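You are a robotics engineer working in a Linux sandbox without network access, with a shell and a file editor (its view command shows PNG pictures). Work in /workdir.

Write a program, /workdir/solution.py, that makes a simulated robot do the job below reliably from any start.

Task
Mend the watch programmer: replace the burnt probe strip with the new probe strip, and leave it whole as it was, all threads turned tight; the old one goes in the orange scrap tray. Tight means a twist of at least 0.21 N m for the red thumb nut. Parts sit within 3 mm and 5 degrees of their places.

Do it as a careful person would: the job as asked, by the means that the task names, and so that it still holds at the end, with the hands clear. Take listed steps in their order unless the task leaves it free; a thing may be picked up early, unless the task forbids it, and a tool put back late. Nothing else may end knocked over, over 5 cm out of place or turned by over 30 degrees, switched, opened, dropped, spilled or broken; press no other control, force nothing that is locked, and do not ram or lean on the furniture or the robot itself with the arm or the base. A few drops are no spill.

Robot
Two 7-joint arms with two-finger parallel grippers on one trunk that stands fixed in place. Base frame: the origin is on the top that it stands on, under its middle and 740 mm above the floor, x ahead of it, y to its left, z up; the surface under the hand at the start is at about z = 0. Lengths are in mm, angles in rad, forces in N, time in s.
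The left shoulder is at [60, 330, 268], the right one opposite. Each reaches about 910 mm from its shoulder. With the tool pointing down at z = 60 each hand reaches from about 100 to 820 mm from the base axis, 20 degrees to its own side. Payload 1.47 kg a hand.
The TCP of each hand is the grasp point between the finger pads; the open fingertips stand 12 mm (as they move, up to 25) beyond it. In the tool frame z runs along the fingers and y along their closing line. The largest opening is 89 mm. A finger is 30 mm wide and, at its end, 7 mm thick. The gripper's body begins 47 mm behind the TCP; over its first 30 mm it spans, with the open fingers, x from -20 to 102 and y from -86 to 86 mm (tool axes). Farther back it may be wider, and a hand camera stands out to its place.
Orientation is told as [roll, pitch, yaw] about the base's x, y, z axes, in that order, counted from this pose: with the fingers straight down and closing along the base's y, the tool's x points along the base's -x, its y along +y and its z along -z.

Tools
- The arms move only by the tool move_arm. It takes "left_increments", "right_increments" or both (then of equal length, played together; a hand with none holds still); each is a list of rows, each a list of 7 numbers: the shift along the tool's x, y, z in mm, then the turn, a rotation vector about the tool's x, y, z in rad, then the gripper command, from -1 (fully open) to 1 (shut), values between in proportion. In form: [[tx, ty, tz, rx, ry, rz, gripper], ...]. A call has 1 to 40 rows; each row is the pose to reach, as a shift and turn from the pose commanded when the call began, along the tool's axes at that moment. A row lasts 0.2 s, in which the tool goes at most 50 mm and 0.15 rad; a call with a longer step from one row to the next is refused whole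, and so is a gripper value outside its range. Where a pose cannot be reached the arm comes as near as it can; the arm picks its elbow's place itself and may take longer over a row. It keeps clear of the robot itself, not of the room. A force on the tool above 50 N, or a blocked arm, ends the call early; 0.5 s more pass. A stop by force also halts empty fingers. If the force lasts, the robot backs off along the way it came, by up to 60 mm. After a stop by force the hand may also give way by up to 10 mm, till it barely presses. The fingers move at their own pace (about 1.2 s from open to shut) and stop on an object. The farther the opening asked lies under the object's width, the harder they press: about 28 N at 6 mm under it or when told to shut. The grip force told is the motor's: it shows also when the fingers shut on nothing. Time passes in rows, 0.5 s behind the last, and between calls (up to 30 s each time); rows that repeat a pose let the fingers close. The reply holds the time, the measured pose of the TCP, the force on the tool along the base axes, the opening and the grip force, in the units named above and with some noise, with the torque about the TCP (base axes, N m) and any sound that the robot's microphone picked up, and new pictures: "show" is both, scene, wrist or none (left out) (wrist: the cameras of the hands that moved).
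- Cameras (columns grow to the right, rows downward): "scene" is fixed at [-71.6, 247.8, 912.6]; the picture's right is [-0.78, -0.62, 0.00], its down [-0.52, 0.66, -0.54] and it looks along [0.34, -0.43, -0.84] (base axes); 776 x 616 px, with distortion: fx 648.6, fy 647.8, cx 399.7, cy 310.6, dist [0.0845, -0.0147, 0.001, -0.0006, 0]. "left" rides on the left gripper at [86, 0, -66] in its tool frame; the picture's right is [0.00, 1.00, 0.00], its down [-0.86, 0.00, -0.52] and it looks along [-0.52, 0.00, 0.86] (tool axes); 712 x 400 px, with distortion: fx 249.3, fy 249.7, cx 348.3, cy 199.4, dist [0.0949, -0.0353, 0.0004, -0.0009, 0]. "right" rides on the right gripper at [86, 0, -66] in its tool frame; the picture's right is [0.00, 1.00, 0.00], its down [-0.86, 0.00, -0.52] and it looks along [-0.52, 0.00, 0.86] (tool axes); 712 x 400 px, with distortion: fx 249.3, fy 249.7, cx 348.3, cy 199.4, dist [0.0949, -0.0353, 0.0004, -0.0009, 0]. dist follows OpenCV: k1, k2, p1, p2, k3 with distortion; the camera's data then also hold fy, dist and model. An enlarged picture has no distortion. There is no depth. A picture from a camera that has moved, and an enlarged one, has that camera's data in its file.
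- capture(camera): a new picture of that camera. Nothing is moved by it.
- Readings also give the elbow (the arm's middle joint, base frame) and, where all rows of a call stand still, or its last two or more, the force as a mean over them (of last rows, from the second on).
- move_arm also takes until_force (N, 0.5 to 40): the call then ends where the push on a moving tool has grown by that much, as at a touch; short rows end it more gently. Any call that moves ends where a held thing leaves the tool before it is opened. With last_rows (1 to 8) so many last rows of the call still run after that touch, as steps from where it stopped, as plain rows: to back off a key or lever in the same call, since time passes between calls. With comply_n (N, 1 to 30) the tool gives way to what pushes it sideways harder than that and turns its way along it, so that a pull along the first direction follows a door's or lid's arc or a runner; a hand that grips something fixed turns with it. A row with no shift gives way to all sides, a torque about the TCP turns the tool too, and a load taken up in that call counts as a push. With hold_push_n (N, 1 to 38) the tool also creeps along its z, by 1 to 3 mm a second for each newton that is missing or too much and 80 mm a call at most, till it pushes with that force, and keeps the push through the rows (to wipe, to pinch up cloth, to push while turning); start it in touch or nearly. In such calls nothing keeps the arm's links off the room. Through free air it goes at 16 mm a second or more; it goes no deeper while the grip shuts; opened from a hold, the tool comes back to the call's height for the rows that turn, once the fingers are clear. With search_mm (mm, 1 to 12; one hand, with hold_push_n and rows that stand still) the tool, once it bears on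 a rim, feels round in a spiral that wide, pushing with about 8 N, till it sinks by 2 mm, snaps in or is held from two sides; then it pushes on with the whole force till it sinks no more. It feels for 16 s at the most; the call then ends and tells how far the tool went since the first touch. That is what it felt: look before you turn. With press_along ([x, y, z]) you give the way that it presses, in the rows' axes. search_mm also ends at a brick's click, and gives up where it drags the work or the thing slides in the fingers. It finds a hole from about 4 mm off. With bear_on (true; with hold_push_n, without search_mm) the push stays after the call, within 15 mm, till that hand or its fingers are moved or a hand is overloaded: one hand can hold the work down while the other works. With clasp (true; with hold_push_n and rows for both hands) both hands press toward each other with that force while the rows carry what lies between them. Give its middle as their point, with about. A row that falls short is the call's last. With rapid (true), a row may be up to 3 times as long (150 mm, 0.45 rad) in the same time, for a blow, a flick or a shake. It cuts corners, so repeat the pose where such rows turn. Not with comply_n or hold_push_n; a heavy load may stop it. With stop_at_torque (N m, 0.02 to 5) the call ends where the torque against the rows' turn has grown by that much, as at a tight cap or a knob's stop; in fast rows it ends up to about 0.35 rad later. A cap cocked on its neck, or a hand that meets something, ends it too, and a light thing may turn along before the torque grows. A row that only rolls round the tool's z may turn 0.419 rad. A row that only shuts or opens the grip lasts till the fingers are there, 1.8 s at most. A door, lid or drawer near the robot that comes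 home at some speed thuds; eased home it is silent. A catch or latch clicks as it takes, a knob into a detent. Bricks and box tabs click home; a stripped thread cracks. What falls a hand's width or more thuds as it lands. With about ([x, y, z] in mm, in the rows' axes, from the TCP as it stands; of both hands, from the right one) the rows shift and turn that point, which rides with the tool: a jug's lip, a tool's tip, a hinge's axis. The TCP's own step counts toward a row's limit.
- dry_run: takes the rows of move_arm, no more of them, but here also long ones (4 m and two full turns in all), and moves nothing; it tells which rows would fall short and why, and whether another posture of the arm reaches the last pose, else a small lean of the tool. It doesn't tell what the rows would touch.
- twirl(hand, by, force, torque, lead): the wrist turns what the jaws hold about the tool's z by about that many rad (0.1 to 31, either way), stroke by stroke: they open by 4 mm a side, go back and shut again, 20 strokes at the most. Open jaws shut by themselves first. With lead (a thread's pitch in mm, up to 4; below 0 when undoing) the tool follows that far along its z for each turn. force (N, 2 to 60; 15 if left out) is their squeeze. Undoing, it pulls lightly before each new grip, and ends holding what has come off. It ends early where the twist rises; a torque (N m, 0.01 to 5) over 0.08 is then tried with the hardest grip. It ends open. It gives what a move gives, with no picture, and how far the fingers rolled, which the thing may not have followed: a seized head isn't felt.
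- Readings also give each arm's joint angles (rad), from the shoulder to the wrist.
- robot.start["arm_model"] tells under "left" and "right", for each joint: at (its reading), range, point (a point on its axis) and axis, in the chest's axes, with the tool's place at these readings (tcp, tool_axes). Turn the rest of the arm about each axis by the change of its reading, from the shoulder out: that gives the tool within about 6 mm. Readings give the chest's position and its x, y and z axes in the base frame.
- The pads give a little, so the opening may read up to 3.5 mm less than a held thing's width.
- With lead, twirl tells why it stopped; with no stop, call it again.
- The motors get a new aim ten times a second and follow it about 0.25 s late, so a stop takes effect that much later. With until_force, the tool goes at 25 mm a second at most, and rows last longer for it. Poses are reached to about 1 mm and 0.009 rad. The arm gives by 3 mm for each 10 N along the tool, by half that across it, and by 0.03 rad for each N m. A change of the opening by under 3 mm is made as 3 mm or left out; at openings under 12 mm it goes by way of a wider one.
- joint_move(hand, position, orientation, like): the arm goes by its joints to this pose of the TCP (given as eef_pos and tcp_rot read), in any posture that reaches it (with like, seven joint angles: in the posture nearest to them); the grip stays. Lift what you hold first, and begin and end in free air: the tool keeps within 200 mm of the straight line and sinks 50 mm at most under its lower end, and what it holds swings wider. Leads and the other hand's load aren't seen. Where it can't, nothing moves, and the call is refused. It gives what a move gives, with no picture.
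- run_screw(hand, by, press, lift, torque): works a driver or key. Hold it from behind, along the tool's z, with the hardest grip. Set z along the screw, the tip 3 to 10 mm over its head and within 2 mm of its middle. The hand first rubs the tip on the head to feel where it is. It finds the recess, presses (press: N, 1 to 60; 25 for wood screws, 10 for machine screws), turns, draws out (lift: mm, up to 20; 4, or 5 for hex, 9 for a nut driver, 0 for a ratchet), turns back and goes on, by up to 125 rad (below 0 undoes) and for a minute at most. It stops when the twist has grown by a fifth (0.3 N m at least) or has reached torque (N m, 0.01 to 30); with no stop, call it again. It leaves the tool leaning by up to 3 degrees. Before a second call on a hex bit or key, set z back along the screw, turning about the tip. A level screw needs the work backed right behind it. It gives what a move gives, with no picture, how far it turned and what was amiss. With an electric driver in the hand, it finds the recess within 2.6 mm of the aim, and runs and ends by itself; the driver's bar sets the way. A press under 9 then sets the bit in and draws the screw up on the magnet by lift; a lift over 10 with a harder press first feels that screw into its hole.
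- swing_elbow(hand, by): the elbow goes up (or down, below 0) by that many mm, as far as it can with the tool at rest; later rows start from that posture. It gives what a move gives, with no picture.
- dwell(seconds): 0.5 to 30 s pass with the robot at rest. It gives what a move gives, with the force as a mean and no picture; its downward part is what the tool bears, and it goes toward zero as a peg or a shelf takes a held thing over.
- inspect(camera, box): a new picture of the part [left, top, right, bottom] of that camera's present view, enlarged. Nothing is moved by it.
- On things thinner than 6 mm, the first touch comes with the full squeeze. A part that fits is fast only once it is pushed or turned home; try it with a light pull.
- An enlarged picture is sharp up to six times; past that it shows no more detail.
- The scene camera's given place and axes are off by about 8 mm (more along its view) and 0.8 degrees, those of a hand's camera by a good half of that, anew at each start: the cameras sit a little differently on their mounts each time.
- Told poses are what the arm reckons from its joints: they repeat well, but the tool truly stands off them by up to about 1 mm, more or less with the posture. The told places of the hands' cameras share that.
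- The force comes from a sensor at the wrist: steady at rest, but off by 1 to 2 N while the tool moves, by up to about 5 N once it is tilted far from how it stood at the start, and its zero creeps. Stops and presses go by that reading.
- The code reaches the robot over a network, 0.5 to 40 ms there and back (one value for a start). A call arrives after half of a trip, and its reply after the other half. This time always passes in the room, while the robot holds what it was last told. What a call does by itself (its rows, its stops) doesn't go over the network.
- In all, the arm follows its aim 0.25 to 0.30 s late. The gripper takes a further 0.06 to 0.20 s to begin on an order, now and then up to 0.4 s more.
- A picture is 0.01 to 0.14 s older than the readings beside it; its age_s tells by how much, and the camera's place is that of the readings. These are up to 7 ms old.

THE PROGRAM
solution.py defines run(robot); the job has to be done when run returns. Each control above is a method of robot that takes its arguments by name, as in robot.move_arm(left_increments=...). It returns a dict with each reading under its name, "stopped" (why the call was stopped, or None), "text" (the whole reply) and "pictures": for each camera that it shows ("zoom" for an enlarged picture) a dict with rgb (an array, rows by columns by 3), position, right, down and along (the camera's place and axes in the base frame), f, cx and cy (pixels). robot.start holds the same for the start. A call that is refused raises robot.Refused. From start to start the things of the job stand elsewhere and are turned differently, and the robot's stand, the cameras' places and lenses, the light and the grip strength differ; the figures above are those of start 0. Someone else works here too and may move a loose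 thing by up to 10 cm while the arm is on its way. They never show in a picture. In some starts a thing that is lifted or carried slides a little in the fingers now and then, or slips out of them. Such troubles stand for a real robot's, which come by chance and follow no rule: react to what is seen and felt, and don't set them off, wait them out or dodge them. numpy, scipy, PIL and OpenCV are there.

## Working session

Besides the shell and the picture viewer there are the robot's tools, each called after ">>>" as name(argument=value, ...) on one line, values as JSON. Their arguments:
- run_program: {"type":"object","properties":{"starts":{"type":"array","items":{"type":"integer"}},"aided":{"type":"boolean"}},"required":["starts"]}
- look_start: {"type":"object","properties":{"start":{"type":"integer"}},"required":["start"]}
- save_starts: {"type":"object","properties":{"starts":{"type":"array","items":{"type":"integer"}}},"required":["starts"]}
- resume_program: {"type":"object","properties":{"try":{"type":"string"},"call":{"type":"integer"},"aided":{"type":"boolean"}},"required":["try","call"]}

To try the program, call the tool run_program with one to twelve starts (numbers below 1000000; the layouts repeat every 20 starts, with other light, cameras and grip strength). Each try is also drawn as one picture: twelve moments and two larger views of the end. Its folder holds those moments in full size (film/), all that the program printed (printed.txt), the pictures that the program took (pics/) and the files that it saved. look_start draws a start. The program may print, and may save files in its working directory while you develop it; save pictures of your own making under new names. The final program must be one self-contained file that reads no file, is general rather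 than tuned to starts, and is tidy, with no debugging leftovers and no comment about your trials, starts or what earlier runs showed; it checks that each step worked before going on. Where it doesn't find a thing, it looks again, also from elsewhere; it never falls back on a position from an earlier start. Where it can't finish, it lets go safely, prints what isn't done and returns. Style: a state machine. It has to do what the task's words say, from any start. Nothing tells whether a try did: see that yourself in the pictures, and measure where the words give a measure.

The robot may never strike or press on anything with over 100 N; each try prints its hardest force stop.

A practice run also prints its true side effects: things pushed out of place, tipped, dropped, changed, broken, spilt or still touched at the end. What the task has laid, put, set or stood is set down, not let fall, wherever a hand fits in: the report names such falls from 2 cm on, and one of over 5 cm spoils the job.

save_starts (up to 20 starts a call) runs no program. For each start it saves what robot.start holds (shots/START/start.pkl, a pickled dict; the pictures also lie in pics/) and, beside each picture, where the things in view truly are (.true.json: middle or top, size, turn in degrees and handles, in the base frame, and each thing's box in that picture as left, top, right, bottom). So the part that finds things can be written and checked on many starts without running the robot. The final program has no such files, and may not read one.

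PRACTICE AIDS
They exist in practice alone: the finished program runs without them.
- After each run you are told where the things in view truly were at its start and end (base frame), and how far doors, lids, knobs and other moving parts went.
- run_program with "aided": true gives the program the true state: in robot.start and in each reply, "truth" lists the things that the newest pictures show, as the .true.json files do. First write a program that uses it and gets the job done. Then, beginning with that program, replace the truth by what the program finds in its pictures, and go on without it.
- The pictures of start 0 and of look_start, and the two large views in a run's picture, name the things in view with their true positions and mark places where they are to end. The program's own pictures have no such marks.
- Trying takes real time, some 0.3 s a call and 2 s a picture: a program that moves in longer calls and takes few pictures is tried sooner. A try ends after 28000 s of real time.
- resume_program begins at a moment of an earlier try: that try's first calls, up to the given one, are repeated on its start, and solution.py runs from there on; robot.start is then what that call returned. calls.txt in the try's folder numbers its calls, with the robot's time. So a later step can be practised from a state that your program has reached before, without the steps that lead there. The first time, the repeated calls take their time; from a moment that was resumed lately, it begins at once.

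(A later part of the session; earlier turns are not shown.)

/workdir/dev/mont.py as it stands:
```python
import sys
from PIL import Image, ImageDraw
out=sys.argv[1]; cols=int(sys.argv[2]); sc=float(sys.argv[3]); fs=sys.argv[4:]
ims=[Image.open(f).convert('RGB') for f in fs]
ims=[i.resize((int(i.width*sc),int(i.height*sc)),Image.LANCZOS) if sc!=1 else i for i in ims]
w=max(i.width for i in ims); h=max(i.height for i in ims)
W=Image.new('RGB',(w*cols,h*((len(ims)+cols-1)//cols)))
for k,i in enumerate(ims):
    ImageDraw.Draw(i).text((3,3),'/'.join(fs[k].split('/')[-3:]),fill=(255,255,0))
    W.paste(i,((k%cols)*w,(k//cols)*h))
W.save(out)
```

```bash
cd /workdir && cat dev/lib.py && cat dev/base.py && cat dev/t1.py && cat dev/geo.py && cat tab.py && python3 tab.py
```

```text
import itertools, json, glob, pickle, sys
import cv2, numpy as np
from scipy import ndimage
from scipy.spatial.transform import Rotation
np.set_printoptions(precision=3,suppress=True,linewidth=160)
PIXEL_MIDDLE=0.5
MOUNT_DOUBT=np.array([6,6,10,.01,.01,.01])
for f in ('10_frames','20_edges'): exec(open(f'/workdir/src/{f}.py').read())
def loadpic(path):
    p=json.load(open(path.replace('.png','.json'))); p['rgb']=cv2.imread(path)[...,::-1].copy(); return p
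def overlay(view,items,sc=1):
    im=cv2.resize(view.rgb.astype('u1')[...,::-1],None,fx=sc,fy=sc,interpolation=cv2.INTER_CUBIC)
    for shape,pose in items:
        s=Scan(view,shape,pose,1)
        if s.count:
            for u in s.origin: cv2.circle(im,tuple(np.rint(((u+.5)*sc-.5)*16).astype(int)),16,(0,255,255),-1,cv2.LINE_AA,4)
    return im
def tile(ims,cols,out):
    h=max(i.shape[0] for i in ims); w=max(i.shape[1] for i in ims)
    W=np.zeros((h*((len(ims)+cols-1)//cols),w*cols,3),'u1')
    for k,i in enumerate(ims): W[k//cols*h:k//cols*h+i.shape[0],k%cols*w:k%cols*w+i.shape[1]]=i
    cv2.imwrite(out,W)
def ortho(view,pose,xr,yr,z,res):
    X,Y=np.meshgrid(np.arange(xr[0],xr[1],res),np.arange(yr[1],yr[0],-res))
    return view.sample(view.rgb,view.project(apply(pose,np.dstack([X,Y,X*0+z])))).astype('u1')[...,::-1].copy()
import numpy as np, cv2, json, pickle, time
from scipy.spatial.transform import Rotation as Rot
R0=np.diag([-1.,1.,-1.])
def rot_of(rpy): return Rot.from_euler('xyz',rpy).as_matrix()@R0
def rpy_of(R): return Rot.from_matrix(R@R0).as_euler('xyz')
def down(yaw,pitch=0.): return Rot.from_euler('z',yaw).as_matrix()@Rot.from_euler('y',pitch).as_matrix()@R0
def grip(w): return float(np.clip(1-2*w/89.,-1,1))
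def wrap(a): return (a+np.pi)%(2*np.pi)-np.pi
class Kin:
    def __init__(s,m,chest):
        s.at=np.array(m['at']); s.rng=np.array(m['range']); s.pt=np.array(m['point'])+chest
        s.ax=np.array(m['axis']); s.ax/=np.linalg.norm(s.ax,axis=1)[:,None]
        s.tcp=np.array(m['tcp'])+chest; s.Rt=np.array(m['tool_axes']).T
        s.base=s.pt[0]
    def fk(s,q):
        R=np.eye(3); t=np.zeros(3); P=[];A=[]
        Rs=Rot.from_rotvec(s.ax*(np.array(q)-s.at)[:,None]).as_matrix()
        for i in range(7):
            P.append(R@s.pt[i]+t); A.append(R@s.ax[i])
            t=t+R@(s.pt[i]-Rs[i]@s.pt[i]); R=R@Rs[i]
        return R@s.tcp+t,R@s.Rt,np.array(P),np.array(A)
    def ik(s,p,R,q3=0.):
        az=np.arctan2(p[1]-s.base[1],p[0]-s.base[0])
        q=np.array([az*s.ax[0,2],0.,q3,2.,0.,1.2,0.])
        _,Rq,_,A=s.fk(q)
        q[6]=wrap(np.arctan2(R[1,0],R[0,0])-np.arctan2(Rq[1,0],Rq[0,0]))*np.sign(A[6,2])
        for _ in range(60):
            pq,Rq,P,A=s.fk(q)
            e=np.r_[(p-pq)/300,Rot.from_matrix(R@Rq.T).as_rotvec()]
            if np.linalg.norm(e)<1e-4: break
            J=np.vstack([np.cross(A,pq-P).T/300,A.T]); J[:,2]=0
            dq=J.T@np.linalg.solve(J@J.T+1e-3*np.eye(6),e)
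            q+=dq*min(1,0.4/np.abs(dq).max())
        q[6]=wrap(q[6])
        return q,np.linalg.norm(e)
class Arm:
    def __init__(s,robot,name):
        s.r=robot; s.n=name; s.sync(robot.start)
        s.g=1. if robot.start[name+'_grip_force']>5 else grip(robot.start[name+'_grip_width'])
        st=robot.start if 'arm_model' in robot.start else pickle.load(open('/workdir/shots/1/start.pkl','rb'))
        s.k=Kin(st['arm_model'][name],np.array([0,0,268.]))
    def read(s,rep):
        s.last=rep; s.q=np.array(rep[s.n+'_joint angles'])
        s.mp=np.array(rep[s.n+'_eef_pos'],float); s.mR=rot_of(rep[s.n+'_tcp_rot'])
    def sync(s,rep):
        s.read(rep); s.p,s.R=s.mp.copy(),s.mR.copy()
    @property
    def yaw(s): return np.arctan2(-s.R[1,0],-s.R[0,0])
    def go(s,p=None,R=None,g=None,step=40.,hold=0,turn=None,astep=0.14,**kw):
        p=s.p if p is None else np.array(p,float)
        if turn is not None: R=s.R@Rot.from_rotvec([0,0,turn]).as_matrix()
        R=s.R if R is None else R
        if g is not None: s.g=g
        d=s.R.T@(p-s.p); rv=Rot.from_matrix(s.R.T@R).as_rotvec() if turn is None else np.array([0,0,turn])
        n=min(40-hold,max(1,int(np.ceil(max(np.linalg.norm(d)/step,np.linalg.norm(rv)/astep)))))
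        rows=[list(d*(i+1)/n)+list(rv*(i+1)/n)+[s.g] for i in range(n)]
        rows+= [rows[-1]]*hold
        rep=s.r.move_arm(**{s.n+'_increments':[[float(x) for x in r] for r in rows]},**kw)
        s.read(rep)
        if 'out of reach' in rep['text']: brief(rep,s.n,'REACH'); print(s.q)
        if rep['stopped'] or 'out of reach' in rep['text'] or 'hold_push_n' in kw or 'comply_n' in kw: s.sync(rep)
        else: s.p,s.R=p,R
        return rep
    def jump(s,p,R,q3=0.):
        q,e=s.k.ik(np.array(p,float),R,q3)
        rep=s.r.joint_move(hand=s.n,position=[float(x) for x in p],orientation=[float(x) for x in rpy_of(R)],like=[float(x) for x in q])
        s.read(rep); s.p,s.R=np.array(p,float),R
        print('jump',s.n,np.round(q,2),s.q,np.round(s.mp-s.p,1),rep['stopped'],rep['clock'])
        return rep
def brief(rep,h,tag=''):
    known=('clock','left_','right_','chest','truth','left joints','right joints','stopped in','stops so far')
    extra=[l for l in rep['text'].split('\n') if not l.startswith(known)]
    print(tag,'t',rep.get('clock'),rep.get(h+'_eef_pos'),rep.get(h+'_tcp_rot'),'F',rep.get(h+'_wrist_force'),'T',rep.get(h+'_ft_torque'),'w',rep.get(h+'_grip_width'),rep.get(h+'_grip_force'),'|',(rep['stopped'] or '')[:90],'|',extra or '')
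def tr(rep,*names):
    for t in rep.get('truth',[]):
        if any(n in t['name'] for n in names) and 'centre' in t: print('    ',t['name'],t['centre'],t['yaw'],t['tilt'],t['size'],t['foot_top_z'])
def zoom_at(robot,cam,pic,P,half):
    d=np.array(P,float)-pic['position']; x=d@pic['right']/(d@pic['along']); y=d@pic['down']/(d@pic['along'])
    k=pic.get('dist',[0]*5); r2=x*x+y*y; s=1+k[0]*r2+k[1]*r2*r2
    u=pic['cx']+pic['f']*x*s; v=pic['cy']+pic['f']*y*s
    h,w=pic['rgb'].shape[:2]; hv=half*h/w
    return robot.inspect(camera=cam,box=[int(max(0,u-half)),int(max(0,v-hv)),int(min(w,u+half)),int(min(h,v+hv))])
exec(open('/workdir/dev/lib.py').read())
P='runs/010_start1/pics/'
cam=Camera()
plate=Shape().block(256,54,0,8).circle(115,0,8,5).circle(-115,0,8,5)
views=[View(loadpic(f),cam) for f in sorted(glob.glob(P+'*zoom.png'))]
p0=flat(164,-54.5,0,-np.pi/2)
vs=[View(loadpic(P+n+'.png'),cam) for n in ('250_left','254_left','265_left','268_left','255_zoom','266_zoom','269_zoom')]
seeds=[]
for v in vs:
    p=vote(plate,p0,[v],(18,18,21,0,0,.025),3); p=vote(plate,p,[v],(4,4,6,0,0,.015)); p,s=refine(plate,p,[v],(5,5,5,.01,.01,.02)); seeds.append(p); print(p[:3,3],s)
p,s=refine(plate,p0,vs,(9,9,0,0,0,.05),camera=cam,seeds=seeds,tolerances=(1,1,.6,.4,.4))
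print(p[:3,3],heading(p),s,cam.error)
pickle.dump(cam.error,open('dev/cam1.pkl','wb'))
D=flat(280,-55,0,-np.pi/2)
def og(n,xr,yr,z,res,pose=D):
    im=ortho(View(loadpic(P+n+'.png'),cam),pose,xr,yr,z,res)
    for x in range(int(np.ceil(xr[0]/5)*5),xr[1],5):
        u=int((x-xr[0])/res); cv2.line(im,(u,0),(u,8),(0,255,255)); 
        if x%10==0: cv2.putText(im,str(x),(u-10,20),0,.35,(0,255,255))
    for y in range(int(np.ceil(yr[0]/5)*5),yr[1],5):
        u=int((yr[1]-y)/res); cv2.line(im,(0,u),(8,u),(0,255,255)); 
        if y%10==0: cv2.putText(im,str(y),(10,u+4),0,.35,(0,255,255))
    cv2.putText(im,f'{n} z{z}',(60,im.shape[0]-8),0,.5,(0,255,255))
    return im
tile([og('244_left',(-175,175),(-70,70),35,.45),og('250_left',(-175,175),(-70,70),35,.45),
      og('246_zoom',(-130,-70),(-25,25),40,.125),og('252_zoom',(-130,-70),(-25,25),40,.125),
      og('262_zoom',(-130,-85),(-25,25),40,.125),og('264_zoom',(-130,-70),(-25,25),40,.125)],2,'m0.png')
exec(open('/workdir/dev/lib.py').read())
from scipy.optimize import least_squares
P='runs/010_start1/pics/'
cam=Camera(); cam.error=pickle.load(open('dev/cam1.pkl','rb'))
def rrect(L,W,r,z):
    pts=[]
    for k,(sx,sy) in enumerate(((1,1),(-1,1),(-1,-1),(1,-1))):
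        for a in np.radians(np.arange(0,91,22.5))+k*np.pi/2: pts.append((sx*(L/2-r)+r*np.cos(a),sy*(W/2-r)+r*np.sin(a),z))
    return np.array(pts)
def L(s,a,b,f,n=6):
    a,b=np.array(a,float),np.array(b,float); s.line(a,b,f,spacing=np.linalg.norm(b-a)/(n+.5))
def dev(g):
    s=Shape()
    for k in (1,-1):
        L(s,(-g['bl']/2,k*g['bw']/2,35),(g['bl']/2,k*g['bw']/2,35),UP,20); L(s,(k*g['bl']/2,-g['bw']/2,35),(k*g['bl']/2,g['bw']/2,35),UP,12)
        L(s,(-95,k*15,g['sz']),(95,k*15,g['sz']),UP,20); L(s,(k*95,-15,g['sz']),(k*95,15,g['sz']),UP)
        s.circle(k*115,0,47,g['shr'],16).circle(k*115,0,g['tz'],g['tr'])
        s.solid((k*115-4,-4,47),(k*115+4,4,g['tz']))
        for j in (1,-1):
            z=g['kz']
            L(s,(k*g['ku'],j*g['kv0'],z),(k*g['ku'],j*g['kv'],z),UP); L(s,(k*g['ku0'],j*g['kv'],z),(k*g['ku'],j*g['kv'],z),UP)
            L(s,(k*g['iu'],j*g['kv0'],z),(k*g['iu'],j*g['iv'],z),UP); L(s,(k*g['ku0'],j*g['iv'],z),(k*g['iu'],j*g['iv'],z),UP)
            L(s,(k*g['iu'],j*g['kv0'],z),(k*g['ku'],j*g['kv0'],z),UP); L(s,(k*g['ku0'],j*g['iv'],z),(k*g['ku0'],j*g['kv'],z),UP)
    for x in (-75,-25,25,75): s.circle(x,g['ly'],g['lz'],g['lr'],8)
    s.solid((-95,-15,35),(95,15,g['sz']))
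    return s
def plate(g):
    s=Shape().block(256,54,0,8).circle(115,0,8,g['phr']).circle(-115,0,8,g['phr'])
    for x in (-75,-25,25,75):
        s.loop(rrect(g['ml'],g['mw'],g['mr'],g['mz'])+(x,0,0)); s.solid((x-15,-18,8),(x+15,18,18))
        for k in (1,-1):
            for j in (1,-1):
                z=11.5
                L(s,(x+k*g['nu'],j*13,z),(x+k*g['nu'],j*21,z),UP,5); L(s,(x+k*10,j*g['nv'],z),(x+k*18,j*g['nv'],z),UP,5)
                L(s,(x+k*g['niu'],j*13,z),(x+k*g['niu'],j*20,z),UP,5); L(s,(x+k*10,j*g['niv'],z),(x+k*17,j*g['niv'],z),UP,5)
    return s
def bar(g): return Shape().block(256,24,g['bf'],18).circle(115,0,18,g['bhr']).circle(-115,0,18,g['bhr'])
def strip(g): return Shape().block(190,30,0,g['sz']-35)
g=dict(bl=276,bw=106,sz=47,shr=9,tz=101,tr=3,kz=40,ku=100.4,kv=18.7,iu=97.8,iv=16.3,ku0=87,kv0=5.5,ly=-43,lz=35.5,lr=2.5,phr=4.9,ml=28,mw=34,mr=5,mz=19,nu=20,nv=23,niu=17.7,niv=20.7,bf=6,bhr=4.9)
g.update(ku=99,iu=96.5)
objs=[(dev,flat(280,-55,0,-np.pi/2)),(plate,flat(164.5,-54.5,0,-np.pi/2)),(bar,flat(390,-56,0,-np.pi/2)),(strip,flat(269,228,0,np.radians(-36)))]
views=[View(loadpic(f),cam) for f in sorted(glob.glob(P+'*zoom.png'))]
items=[]
for v in views:
    for f,p in objs:
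        sh=f(g); sc=Scan(v,sh,p,1)
        if sc.count<25: continue
        q=vote(sh,p,[v],(3,3,0,0,0,0),.75); q,s=refine(sh,q,[v],(1,1,1,.002,.002,.004))
        if s>.4: items.append([v,f,q])
keys=list(g)
for tol in (1.2,1.,.8,.6,.4,.4):
    M=[]
    for it in items:
        v,f,q=it; sh=f(g); q,s=refine(sh,q,[v],(.5,.5,.5,.001,.001,.002),tolerances=(tol,)); it[2]=q
        sc=Scan(v,sh,q,3*tol); idx=[np.flatnonzero((sh.edges[:,0]==l).all(1))[0] for l in sc.local]
        M.append((sc,idx,*sc.match(tol),f,q))
    x0=np.array([g[k] for k in keys])
    def res(x):
        gg=dict(zip(keys,x)); S={f:f(gg).edges[:,0] for f,_ in objs}; r=[]
        for sc,idx,off,m,f,q in M:
            sc.local=S[f][idx]; r.append(np.sqrt(m)*(off-sc.offset(q,cam.error))/sc.scale)
        return np.concatenate(r+[(x-x0)*.1])
    g=dict(zip(keys,least_squares(res,x0,loss='cauchy',f_scale=.3*tol,max_nfev=6).x))
print({k:round(float(v),2) for k,v in g.items()})
for v,f,q in items: print(f.__name__,q[:3,3],round(np.degrees(heading(q)),2),end=' | ')
tile([overlay(v,[(f(g),q) for w,f,q in items if w is v]) for v in [views[i] for i in (1,6,9,10,12,13)]],2,'m0.png')
import json,pickle,numpy as np
for s in range(20):
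    d=pickle.load(open(f'shots/{s}/start.pkl','rb'))
    T={}
    for c in ('scene','left','right'):
        for t in json.load(open(f'shots/{s}/pics/000_{c}.true.json'))['things']:
            if 'centre' in t: T[(t['name'],tuple(t['centre']))]=t
    print('==',s,'L',d['left_eef_pos'],d['left_tcp_rot'],'R',d['right_eef_pos'],d['right_tcp_rot'],'chest',d['chest position'],'cam',d['pictures']['scene']['position'])
    for (n,c),t in T.items():
        if n in('blue watch module','clamp bar'): continue
        print('   ',n,c,t['size'],t['yaw'],t['tilt'])
    print('    mods',[(t['centre'],t['yaw']) for (n,c),t in T.items() if n=='blue watch module'])
== 0 L [390.1, -31.9, 314.0] [0.0, 0.0, 0.0] R [354.0, -420.2, 323.6] [0.0, -0.002, 0.0] chest [-0.1, 0.2, 267.9] cam [-71.6 247.8 912.6]
    new probe strip (305.0, 151.0, 10.0) [190.0, 30.0, 20.0] -171.0 0
    nest plate (230.0, -105.0, 53.0) [256.0, 54.0, 12.0] -90.0 0
    red thumb nut (230.0, 10.0, 93.0) [30.0, 30.0, 19.0] -90.0 0
    red thumb nut (230.0, -220.0, 93.0) [30.0, 30.0, 19.0] -90.0 0
    leaflet (497.0, -151.0, 133.0) [420.0, 193.0, 265.0] -93.0 0
    orange scrap tray (280.0, -425.0, 17.0) [260.0, 120.0, 34.0] -90.0 0
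    mods [([230.0, -30.0, 60.0], -90.0), ([230.0, -80.0, 60.0], -90.0), ([230.0, -130.0, 60.0], -90.0), ([230.0, -180.0, 60.0], -90.0)]
== 1 L [389.4, 44.0, 305.1] [0.002, 0.0, 0.002] R [511.8, -373.6, 286.5] [0.0, 0.0, 0.002] chest [-0.1, 0.1, 268.1] cam [ -15.  -240.2 1035. ]
    new probe strip (269.0, 228.0, 10.0) [190.0, 30.0, 20.0] -36.0 0
    nest plate (280.0, -55.0, 53.0) [256.0, 54.0, 12.0] -90.0 0
    red thumb nut (280.0, 60.0, 93.0) [30.0, 30.0, 19.0] -90.0 0
    red thumb nut (280.0, -170.0, 93.0) [30.0, 30.0, 19.0] -90.0 0
    leaflet (545.0, 24.0, 133.0) [420.0, 193.0, 265.0] -88.0 0
    orange scrap tray (330.0, -375.0, 17.0) [260.0, 120.0, 34.0] -90.0 0
    mods [([280.0, 20.0, 60.0], -90.0), ([280.0, -30.0, 60.0], -90.0), ([280.0, -80.0, 60.0], -90.0), ([280.0, -130.0, 60.0], -90.0)]
== 2 L [408.7, 217.6, 288.2] [-0.002, 0.0, 0.003] R [369.7, -130.9, 360.7] [0.0, 0.0, 0.0] chest [-0.2, 0.0, 267.9] cam [ -72.   115.  1062.8]
    new probe strip (201.0, 242.0, 10.0) [190.0, 30.0, 20.0] 169.0 0
    nest plate (380.0, 95.0, 53.0) [256.0, 54.0, 12.0] -90.0 0
    red thumb nut (380.0, 210.0, 93.0) [30.0, 30.0, 19.0] -90.0 0
    red thumb nut (380.0, -20.0, 93.0) [30.0, 30.0, 19.0] -90.0 0
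    leaflet (609.0, 223.0, 133.0) [420.0, 193.0, 265.0] -90.0 0
    orange scrap tray (430.0, -225.0, 17.0) [260.0, 120.0, 34.0] -90.0 0
    mods [([380.0, 170.0, 60.0], -90.0), ([380.0, 120.0, 60.0], -90.0), ([380.0, 70.0, 60.0], -90.0), ([380.0, 20.0, 60.0], -90.0)]
== 3 L [317.8, -46.2, 381.2] [-0.005, 0.002, 0.004] R [409.6, -510.7, 384.4] [0.0, 0.0, 0.0] chest [-0.0, 0.2, 268.0] cam [ -92.8  -28.6 1050. ]
    new probe strip (171.0, 140.0, 10.0) [190.0, 30.0, 20.0] 3.0 0
    nest plate (230.0, -205.0, 53.0) [256.0, 54.0, 12.0] -90.0 0
    red thumb nut (230.0, -90.0, 93.0) [30.0, 30.0, 19.0] -90.0 0
    red thumb nut (230.0, -320.0, 93.0) [30.0, 30.0, 19.0] -90.0 0
    leaflet (475.0, -125.0, 133.0) [420.0, 193.0, 265.0] -94.0 0
    orange scrap tray (280.0, -525.0, 17.0) [260.0, 120.0, 34.0] -90.0 0
    mods [([230.0, -130.0, 60.0], -90.0), ([230.0, -180.0, 60.0], -90.0), ([230.0, -230.0, 60.0], -90.0), ([230.0, -280.0, 60.0], -90.0)]
== 4 L [384.4, 72.1, 336.7] [0.0, 0.0, 0.0] R [465.6, -385.6, 299.3] [0.0, 0.001, 0.0] chest [0.1, -0.1, 268.0] cam [-96.5  -3.9 775.3]
    new probe strip (255.0, 382.0, 10.0) [190.0, 30.0, 20.0] -178.0 0
    nest plate (230.0, -55.0, 53.0) [256.0, 54.0, 12.0] -90.0 0
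    red thumb nut (230.0, 60.0, 93.0) [30.0, 30.0, 19.0] -90.0 0
    red thumb nut (230.0, -170.0, 93.0) [30.0, 30.0, 19.0] -90.0 0
    leaflet (446.0, 7.0, 133.0) [420.0, 193.0, 265.0] -96.0 0
    orange scrap tray (280.0, -375.0, 17.0) [260.0, 120.0, 34.0] -90.0 0
    mods [([230.0, 20.0, 60.0], -90.0), ([230.0, -30.0, 60.0], -90.0), ([230.0, -80.0, 60.0], -90.0), ([230.0, -130.0, 60.0], -90.0)]
== 5 L [377.9, 102.5, 300.8] [0.0, 0.0, 0.0] R [354.5, -166.4, 357.3] [0.0, 0.0, 0.002] chest [0.1, 0.0, 268.0] cam [ -80.     4.7 1055.8]
    new probe strip (269.0, 280.0, 10.0) [190.0, 30.0, 20.0] 133.0 0
    nest plate (280.0, -5.0, 53.0) [256.0, 54.0, 12.0] -90.0 0
    red thumb nut (280.0, 110.0, 93.0) [30.0, 30.0, 19.0] -90.0 0
    red thumb nut (280.0, -120.0, 93.0) [30.0, 30.0, 19.0] -90.0 0
    leaflet (528.0, -48.0, 133.0) [420.0, 193.0, 265.0] -92.0 0
    orange scrap tray (330.0, -325.0, 17.0) [260.0, 120.0, 34.0] -90.0 0
    mods [([280.0, 70.0, 60.0], -90.0), ([280.0, 20.0, 60.0], -90.0), ([280.0, -30.0, 60.0], -90.0), ([280.0, -80.0, 60.0], -90.0)]
== 6 L [462.8, 10.3, 339.6] [0.0, 0.0, 0.0] R [422.6, -405.5, 336.8] [0.002, 0.0, 0.0] chest [0.0, -0.1, 268.1] cam [ -36.  -122.1 1072.7]
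    new probe strip (276.0, 245.0, 10.0) [190.0, 30.0, 20.0] -86.0 0
    nest plate (230.0, -55.0, 53.0) [256.0, 54.0, 12.0] -90.0 0
    red thumb nut (230.0, 60.0, 93.0) [30.0, 30.0, 19.0] -90.0 0
    red thumb nut (230.0, -170.0, 93.0) [30.0, 30.0, 19.0] -90.0 0
    leaflet (509.0, 65.0, 133.0) [420.0, 193.0, 265.0] -92.0 0
    orange scrap tray (280.0, -375.0, 17.0) [260.0, 120.0, 34.0] -90.0 0
    mods [([230.0, 20.0, 60.0], -90.0), ([230.0, -30.0, 60.0], -90.0), ([230.0, -80.0, 60.0], -90.0), ([230.0, -130.0, 60.0], -90.0)]
== 7 L [384.5, -75.3, 369.3] [0.002, 0.0, 0.0] R [431.5, -447.1, 347.6] [0.0, 0.0, 0.002] chest [-0.1, -0.1, 268.1] cam [ -89.5   -8.9 1346. ]
    new probe strip (285.0, 62.0, 10.0) [190.0, 30.0, 20.0] 160.0 0
    nest plate (280.0, -155.0, 53.0) [256.0, 54.0, 12.0] -90.0 0
    red thumb nut (280.0, -40.0, 93.0) [30.0, 30.0, 19.0] -90.0 0
    red thumb nut (280.0, -270.0, 93.0) [30.0, 30.0, 19.0] -90.0 0
    orange scrap tray (330.0, -475.0, 17.0) [260.0, 120.0, 34.0] -90.0 0
    leaflet (528.0, -226.0, 133.0) [420.0, 193.0, 265.0] -96.0 0
    mods [([280.0, -80.0, 60.0], -90.0), ([280.0, -130.0, 60.0], -90.0), ([280.0, -180.0, 60.0], -90.0), ([280.0, -230.0, 60.0], -90.0)]
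== 8 L [369.5, 129.0, 315.0] [0.0, 0.0, 0.0] R [327.8, -214.2, 365.0] [0.0, 0.0, 0.0] chest [-0.0, 0.1, 268.0] cam [ -36.4   89.4 1079.8]
    new probe strip (286.0, 312.0, 10.0) [190.0, 30.0, 20.0] -95.0 0
    nest plate (280.0, -5.0, 53.0) [256.0, 54.0, 12.0] -90.0 0
    red thumb nut (280.0, 110.0, 93.0) [30.0, 30.0, 19.0] -90.0 0
    red thumb nut (280.0, -120.0, 93.0) [30.0, 30.0, 19.0] -90.0 0
    leaflet (508.0, 64.0, 133.0) [420.0, 193.0, 265.0] -101.0 0
    orange scrap tray (330.0, -325.0, 17.0) [260.0, 120.0, 34.0] -90.0 0
    mods [([280.0, 70.0, 60.0], -90.0), ([280.0, 20.0, 60.0], -90.0), ([280.0, -30.0, 60.0], -90.0), ([280.0, -80.0, 60.0], -90.0)]
== 9 L [463.0, -1.7, 359.9] [0.0, 0.0, 0.002] R [462.1, -474.8, 299.4] [0.002, -0.002, 0.0] chest [-0.0, -0.1, 267.9] cam [ -29.   -36.  1080.7]
    new probe strip (320.0, 225.0, 10.0) [190.0, 30.0, 20.0] 55.0 0
    nest plate (280.0, -105.0, 53.0) [256.0, 54.0, 12.0] -90.0 0
    red thumb nut (280.0, 10.0, 93.0) [30.0, 30.0, 19.0] -90.0 0
    red thumb nut (280.0, -220.0, 93.0) [30.0, 30.0, 19.0] -90.0 0
    leaflet (560.0, -92.0, 133.0) [420.0, 193.0, 265.0] -89.0 0
    orange scrap tray (330.0, -425.0, 17.0) [260.0, 120.0, 34.0] -90.0 0
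    mods [([280.0, -30.0, 60.0], -90.0), ([280.0, -80.0, 60.0], -90.0), ([280.0, -130.0, 60.0], -90.0), ([280.0, -180.0, 60.0], -90.0)]
== 10 L [461.8, 31.4, 379.9] [0.0, -0.002, 0.0] R [410.4, -400.4, 301.6] [0.002, 0.0, 0.0] chest [-0.1, -0.1, 268.2] cam [ -50.6 -111.9 1091.4]
    new probe strip (229.0, 327.0, 10.0) [190.0, 30.0, 20.0] 146.0 0
    nest plate (230.0, -55.0, 53.0) [256.0, 54.0, 12.0] -90.0 0
    red thumb nut (230.0, 60.0, 93.0) [30.0, 30.0, 19.0] -90.0 0
    red thumb nut (230.0, -170.0, 93.0) [30.0, 30.0, 19.0] -90.0 0
    orange scrap tray (280.0, -375.0, 17.0) [260.0, 120.0, 34.0] -90.0 0
    leaflet (497.0, -102.0, 133.0) [420.0, 193.0, 265.0] -94.0 0
    mods [([230.0, 20.0, 60.0], -90.0), ([230.0, -30.0, 60.0], -90.0), ([230.0, -80.0, 60.0], -90.0), ([230.0, -130.0, 60.0], -90.0)]
== 11 L [387.5, 52.1, 328.0] [-0.002, 0.0, -0.003] R [399.4, -234.0, 337.6] [0.0, 0.0, -0.001] chest [0.1, -0.1, 268.2] cam [-228.5  141.7  880.4]
    new probe strip (191.0, 206.0, 10.0) [190.0, 30.0, 20.0] 161.0 0
    nest plate (308.0, -53.0, 53.0) [256.0, 54.0, 12.0] -45.0 0
    red thumb nut (226.0, 28.0, 93.0) [30.0, 30.0, 19.0] -45.0 0
    red thumb nut (389.0, -134.0, 93.0) [30.0, 30.0, 19.0] -45.0 0
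    leaflet (465.0, 181.0, 133.0) [420.0, 193.0, 265.0] -45.0 0
    orange scrap tray (569.0, -244.0, 17.0) [260.0, 120.0, 34.0] -45.0 0
    mods [([255.0, 0.0, 60.0], -45.0), ([290.0, -35.0, 60.0], -45.0), ([325.0, -71.0, 60.0], -45.0), ([361.0, -106.0, 60.0], -45.0)]
== 12 L [388.8, -50.0, 332.6] [0.0, -0.002, 0.0] R [350.9, -517.5, 344.3] [0.0, 0.0, 0.0] chest [-0.1, 0.1, 268.0] cam [-134.   244.6  826.4]
    new probe strip (345.0, 96.0, 10.0) [190.0, 30.0, 20.0] 152.0 0
    nest plate (330.0, -155.0, 53.0) [256.0, 54.0, 12.0] -90.0 0
    red thumb nut (330.0, -40.0, 93.0) [30.0, 30.0, 19.0] -90.0 0
    red thumb nut (330.0, -270.0, 93.0) [30.0, 30.0, 19.0] -90.0 0
    leaflet (587.0, -157.0, 133.0) [420.0, 193.0, 265.0] -90.0 0
    orange scrap tray (380.0, -475.0, 17.0) [260.0, 120.0, 34.0] -90.0 0
    mods [([330.0, -80.0, 60.0], -90.0), ([330.0, -130.0, 60.0], -90.0), ([330.0, -180.0, 60.0], -90.0), ([330.0, -230.0, 60.0], -90.0)]
== 13 L [316.6, -50.3, 378.8] [0.0, 0.0, 0.002] R [353.2, -534.6, 331.0] [-0.002, 0.0, 0.002] chest [-0.0, -0.1, 267.9] cam [-182.2  335.   733. ]
    new probe strip (222.0, 23.0, 10.0) [190.0, 30.0, 20.0] 123.0 0
    nest plate (230.0, -205.0, 53.0) [256.0, 54.0, 12.0] -90.0 0
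    red thumb nut (230.0, -90.0, 93.0) [30.0, 30.0, 19.0] -90.0 0
    red thumb nut (230.0, -320.0, 93.0) [30.0, 30.0, 19.0] -90.0 0
    orange scrap tray (280.0, -525.0, 17.0) [260.0, 120.0, 34.0] -90.0 0
    leaflet (497.0, -229.0, 133.0) [420.0, 193.0, 265.0] -94.0 0
    mods [([230.0, -130.0, 60.0], -90.0), ([230.0, -180.0, 60.0], -90.0), ([230.0, -230.0, 60.0], -90.0), ([230.0, -280.0, 60.0], -90.0)]
== 14 L [315.7, -51.6, 378.5] [0.0, 0.0, 0.0] R [380.2, -522.2, 294.5] [0.0, 0.0, 0.0] chest [-0.2, 0.1, 268.1] cam [ -87.7   -9.3 1079.1]
    new probe strip (114.0, 71.0, 10.0) [190.0, 30.0, 20.0] 106.0 0
    nest plate (230.0, -205.0, 53.0) [256.0, 54.0, 12.0] -90.0 0
    red thumb nut (230.0, -90.0, 93.0) [30.0, 30.0, 19.0] -90.0 0
    red thumb nut (230.0, -320.0, 93.0) [30.0, 30.0, 19.0] -90.0 0
    orange scrap tray (280.0, -525.0, 17.0) [260.0, 120.0, 34.0] -90.0 0
    leaflet (464.0, -145.0, 133.0) [420.0, 193.0, 265.0] -85.0 0
    mods [([230.0, -130.0, 60.0], -90.0), ([230.0, -180.0, 60.0], -90.0), ([230.0, -230.0, 60.0], -90.0), ([230.0, -280.0, 60.0], -90.0)]
== 15 L [318.0, -40.4, 368.2] [0.002, -0.004, -0.002] R [431.2, -495.7, 287.1] [0.0, 0.0, 0.0] chest [0.0, 0.1, 268.1] cam [ -77.4   78.9 1067.4]
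    new probe strip (212.0, 197.0, 10.0) [190.0, 30.0, 20.0] -109.0 0
    nest plate (280.0, -105.0, 53.0) [256.0, 54.0, 12.0] -90.0 0
    red thumb nut (280.0, 10.0, 93.0) [30.0, 30.0, 19.0] -90.0 0
    red thumb nut (280.0, -220.0, 93.0) [30.0, 30.0, 19.0] -90.0 0
    orange scrap tray (330.0, -425.0, 17.0) [260.0, 120.0, 34.0] -90.0 0
    leaflet (483.0, -51.0, 133.0) [420.0, 193.0, 265.0] -81.0 0
    mods [([280.0, -30.0, 60.0], -90.0), ([280.0, -80.0, 60.0], -90.0), ([280.0, -130.0, 60.0], -90.0), ([280.0, -180.0, 60.0], -90.0)]
== 16 L [456.2, -77.4, 285.8] [0.002, 0.0, 0.0] R [389.8, -490.7, 326.5] [0.002, -0.002, -0.002] chest [0.0, 0.1, 267.9] cam [  14.2    6.4 1050.8]
    new probe strip (323.0, 112.0, 10.0) [190.0, 30.0, 20.0] 110.0 0
    nest plate (280.0, -155.0, 53.0) [256.0, 54.0, 12.0] -90.0 0
    red thumb nut (280.0, -40.0, 93.0) [30.0, 30.0, 19.0] -90.0 0
    red thumb nut (280.0, -270.0, 93.0) [30.0, 30.0, 19.0] -90.0 0
    leaflet (533.0, -96.0, 133.0) [420.0, 193.0, 265.0] -86.0 0
    orange scrap tray (330.0, -475.0, 17.0) [260.0, 120.0, 34.0] -90.0 0
    mods [([280.0, -80.0, 60.0], -90.0), ([280.0, -130.0, 60.0], -90.0), ([280.0, -180.0, 60.0], -90.0), ([280.0, -230.0, 60.0], -90.0)]
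== 17 L [408.5, 217.8, 324.9] [0.0, 0.0, 0.002] R [358.6, -157.6, 355.0] [0.0, 0.0, 0.0] chest [-0.0, 0.1, 268.0] cam [ -40.1  -43.7 1060.5]
    new probe strip (189.0, 244.0, 10.0) [190.0, 30.0, 20.0] -101.0 0
    nest plate (330.0, 45.0, 53.0) [256.0, 54.0, 12.0] -90.0 0
    red thumb nut (330.0, 160.0, 93.0) [30.0, 30.0, 19.0] -90.0 0
    red thumb nut (330.0, -70.0, 93.0) [30.0, 30.0, 19.0] -90.0 0
    leaflet (583.0, 64.0, 133.0) [420.0, 193.0, 265.0] -99.0 0
    orange scrap tray (380.0, -275.0, 17.0) [260.0, 120.0, 34.0] -90.0 0
    mods [([330.0, 120.0, 60.0], -90.0), ([330.0, 70.0, 60.0], -90.0), ([330.0, 20.0, 60.0], -90.0), ([330.0, -30.0, 60.0], -90.0)]
== 18 L [335.9, 201.8, 349.9] [0.0, 0.002, 0.002] R [355.8, -162.9, 368.2] [0.0, -0.003, 0.002] chest [-0.1, 0.0, 268.0] cam [ -27.5  177.4 1083.1]
    new probe strip (219.0, 302.0, 10.0) [190.0, 30.0, 20.0] -135.0 0
    nest plate (330.0, 45.0, 53.0) [256.0, 54.0, 12.0] -90.0 0
    red thumb nut (330.0, 160.0, 93.0) [30.0, 30.0, 19.0] -90.0 0
    red thumb nut (330.0, -70.0, 93.0) [30.0, 30.0, 19.0] -90.0 0
    leaflet (493.0, 93.0, 133.0) [420.0, 193.0, 265.0] -92.0 0
    orange scrap tray (380.0, -275.0, 17.0) [260.0, 120.0, 34.0] -90.0 0
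    mods [([330.0, 120.0, 60.0], -90.0), ([330.0, 70.0, 60.0], -90.0), ([330.0, 20.0, 60.0], -90.0), ([330.0, -30.0, 60.0], -90.0)]
== 19 L [372.3, 120.0, 316.8] [0.0, 0.0, -0.002] R [341.3, -191.6, 376.5] [0.0, 0.0, 0.0] chest [0.0, -0.0, 268.0] cam [  54.2 -156.1 1073.6]
    new probe strip (218.0, 273.0, 10.0) [190.0, 30.0, 20.0] -58.0 0
    nest plate (343.0, -18.0, 53.0) [256.0, 54.0, 12.0] -45.0 0
    red thumb nut (262.0, 64.0, 93.0) [30.0, 30.0, 19.0] -45.0 0
    red thumb nut (424.0, -99.0, 93.0) [30.0, 30.0, 19.0] -45.0 0
    leaflet (542.0, 101.0, 133.0) [420.0, 193.0, 265.0] -44.0 0
    orange scrap tray (605.0, -209.0, 17.0) [260.0, 120.0, 34.0] -45.0 0
    mods [([290.0, 35.0, 60.0], -45.0), ([325.0, 0.0, 60.0], -45.0), ([361.0, -35.0, 60.0], -45.0), ([396.0, -71.0, 60.0], -45.0)]
```

```bash
cd /workdir && python3 dev/mont.py m0.png 4 0.6 shots/{0,1,2,3,4,7,10,11,13,14,17,18}/pics/000_scene.png && ls runs/010_start1/pics | grep png | tr '\n' ' ' && ls runs/002_start1/pics | grep png | tr '\n' ' ' && cat dev/t2.py dev/t3.py | head -80 && python3 -c "
import pickle;d=pickle.load(open('shots/1/start.pkl','rb'));print(d.keys());print(d['arm_model']);print(d['text'])"
```

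```text
241_left.png 244_left.png 245_zoom.png 246_zoom.png 247_zoom.png 250_left.png 251_zoom.png 252_zoom.png 253_zoom.png 254_left.png 255_zoom.png 256_zoom.png 257_zoom.png 260_left.png 262_zoom.png 263_left.png 264_zoom.png 265_left.png 266_zoom.png 267_zoom.png 268_left.png 269_zoom.png 272_left.png 273_zoom.png 274_left.png 275_zoom.png 276_left.png 278_zoom.png 281_left.png 282_zoom.png 283_left.png 284_zoom.png 000_left.png 000_right.png 000_scene.png 002_scene.png 003_zoom.png 004_zoom.png 005_zoom.png 006_zoom.png 007_zoom.png 008_zoom.png 009_left.png 010_zoom.png 011_left.png 012_left.png 014_left.png 015_left.png exec(open('/workdir/dev/lib.py').read())
P='runs/010_start1/pics/'
cam=Camera()
plate=Shape().block(256,54,0,8).circle(115,0,8,5).circle(-115,0,8,5)
p0=flat(164,-54.5,0,-np.pi/2)
vs=[View(loadpic(P+n+'.png'),cam) for n in ('250_left','265_left','268_left','255_zoom','266_zoom','269_zoom')]
ims=[]
for v in vs:
    p=vote(plate,p0,[v],(12,12,7,0,0,.025)); p,s=refine(plate,p,[v],(5,5,5,.01,.01,.02)); print(p[:3,3],rotvec((inverse(p0)@p)[:3,:3]),s)
    ims.append(overlay(v,[(plate,p)]))
tile(ims,2,'m0.png')
exec(open('/workdir/dev/lib.py').read())
P='runs/010_start1/pics/'
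cam=Camera(); cam.error=pickle.load(open('dev/cam1.pkl','rb'))
V=lambda f:View(loadpic(f),cam)
a=ortho(V(P+'276_left.png'),flat(421.8,-218.5,0,0),(-20,20),(-20,20),18.5,.1)
b=ortho(V(P+'278_zoom.png'),flat(421.8,-218.5,0,0),(-20,20),(-20,20),18.5,.1)
m=((b[...,2].astype(int)-b[...,1])>50).astype('u1')
cs,h=cv2.findContours(m,cv2.RETR_CCOMP,cv2.CHAIN_APPROX_NONE); cs=sorted(cs,key=len)[::-1]
(hx,hy),hr=cv2.minEnclosingCircle(cs[1]); print('hole',hr*.1)
c=cs[0][:,0]-[hx,hy]; r=np.hypot(*c.T)*.1; t=np.arctan2(c[:,1],c[:,0]); ok=(r<16)&(r>10)
A=np.column_stack([np.ones(ok.sum())]+[f(k*t[ok]) for k in (1,7,14) for f in (np.cos,np.sin)]); x=np.linalg.lstsq(A,r[ok])[0]; print(x,np.hypot(x[3],x[4]),np.hypot(x[5],x[6]),np.std(A@x-r[ok]),r[ok].max())
s=ortho(V(P+'281_left.png'),flat(270,229.5,0,np.radians(-35.7)),(-100,100),(-20,20),12,.25)
s2=ortho(V(P+'282_zoom.png'),flat(270,229.5,0,np.radians(-35.7)),(-100,100),(-20,20),12,.25)
n=cv2.imread(P+'283_left.png')[:200,200:500]; n=cv2.resize(n,None,fx=2,fy=2,interpolation=cv2.INTER_CUBIC)
v=View(loadpic('shots/1/pics/000_scene.png'),Camera()); v=View(loadpic('runs/009_start1/pics/054_scene.png'),Camera())
im=v.rgb.astype('u1')[...,::-1].copy(); T=flat(545,24,0,np.radians(-88))
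for e in (-210,210): cv2.polylines(im,[np.rint(v.project(apply(T,[(e,-96.5,0),(e,0,265),(e,96.5,0)]))).astype(int)],True,(0,255,255))
W=np.zeros((1020,1400,3),'u1'); W[:400,:400]=a; W[:400,400:800]=b; W[:400,800:1400]=n; W[400:1016,:776]=im
W[400:560,780:]=s[:,:620]; W[560:720,780:]=s[::-1,::-1][:,:620]; W[720:880,780:]=s2[:,:620]
cv2.imwrite('m0.png',W)
dict_keys(['stopped', 'text', 'clock', 'left_eef_pos', 'left_tcp_rot', 'left_wrist_force', 'left_ft_torque', 'left_grip_width', 'left_grip_force', 'left_joint angles', 'left_elbow', 'right_eef_pos', 'right_tcp_rot', 'right_wrist_force', 'right_ft_torque', 'right_grip_width', 'right_grip_force', 'right_joint angles', 'right_elbow', 'chest position', 'chest axes', 'pictures', 'arm_model'])
{'left': {'at': [0.64036, -0.14469, 0.07016, 1.97606, 0.00942, 1.31109, -2.43351], 'range': [[-3.05433, 3.05433], [-2.02458, 2.05949], [-3.05433, 3.05433], [-0.05236, 3.15905], [-3.05433, 3.05433], [-1.65806, 3.10669], [-3.05433, 3.05433]], 'point': [[60.0, 330.0, 0.0], [60.0, 330.0, 0.0], [26.1, 355.2, 290.0], [65.5, 321.3, 297.5], [331.8, 92.8, 284.0], [331.8, 92.8, 284.0], [389.5, 43.5, 186.9]], 'axis': [[0.0, 0.0, -1.0], [0.5974, 0.8019, 0.0], [0.1156, -0.0861, -0.9896], [0.6516, 0.7585, 0.0101], [-0.7345, 0.6276, 0.2581], [0.6498, 0.7601, 0.001], [0.0004, -0.0016, 1.0]], 'slides': [False, False, False, False, False, False, False], 'tcp': [389.4, 43.8, 37.1], 'tool_axes': [[-1.0, -0.0008, 0.0004], [-0.0008, 1.0, 0.0016], [-0.0004, 0.0016, -1.0]]}, 'right': {'at': [1.50814, -0.60214, -1.28893, 1.92999, -0.58189, 1.42855, -2.77472], 'range': [[-3.05433, 3.05433], [-2.02458, 2.05949], [-3.05433, 3.05433], [-0.05236, 3.15905], [-3.05433, 3.05433], [-1.65806, 3.10669], [-3.05433, 3.05433]], 'point': [[60.0, -330.0, 0.0], [60.0, -330.0, 0.0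], [49.6, -495.6, 241.5], [100.7, -486.8, 249.8], [440.9, -401.0, 265.2], [440.9, -401.0, 265.2], [511.7, -373.7, 168.1]], 'axis': [[0.0, 0.0, 1.0], [-0.998, 0.0626, 0.0], [-0.0354, -0.5652, 0.8242], [-0.2281, 0.8075, 0.544], [0.9234, 0.3566, -0.1422], [-0.3603, 0.9328, 0.0], [-0.0005, -0.0002, -1.0]], 'slides': [False, False, False, False, False, False, False], 'tcp': [511.7, -373.7, 18.3], 'tool_axes': [[-1.0, -0.0017, 0.0005], [-0.0017, 1.0, -0.0002], [-0.0005, -0.0002, -1.0]]}}
clock: 0.0
left_eef_pos: [389.4, 44.0, 305.1]
left_tcp_rot: [0.002, 0.0, 0.002]
left_wrist_force: [0.0, 0.0, -0.1]
left_ft_torque: [0.0, 0.0, 0.0]
left_grip_width: 88.8
left_grip_force: 0.1
left_joint angles: [0.641, -0.145, 0.07, 1.976, 0.009, 1.311, -2.433]
left_elbow: [64.9, 321.0, 565.9]
right_eef_pos: [511.8, -373.6, 286.5]
right_tcp_rot: [0.0, 0.0, 0.002]
right_wrist_force: [-0.1, -0.1, -0.1]
right_ft_torque: [0.02, -0.01, 0.0]
right_grip_width: 88.8
right_grip_force: 0.1
right_joint angles: [1.508, -0.602, -1.288, 1.93, -0.581, 1.429, -2.775]
right_elbow: [101.1, -487.1, 518.0]
chest position: [-0.1, 0.1, 268.1]
chest axes: [[1.0, 0.0004, 0.0], [-0.0004, 1.0, 0.0], [0.0, 0.0, 1.0]]
```

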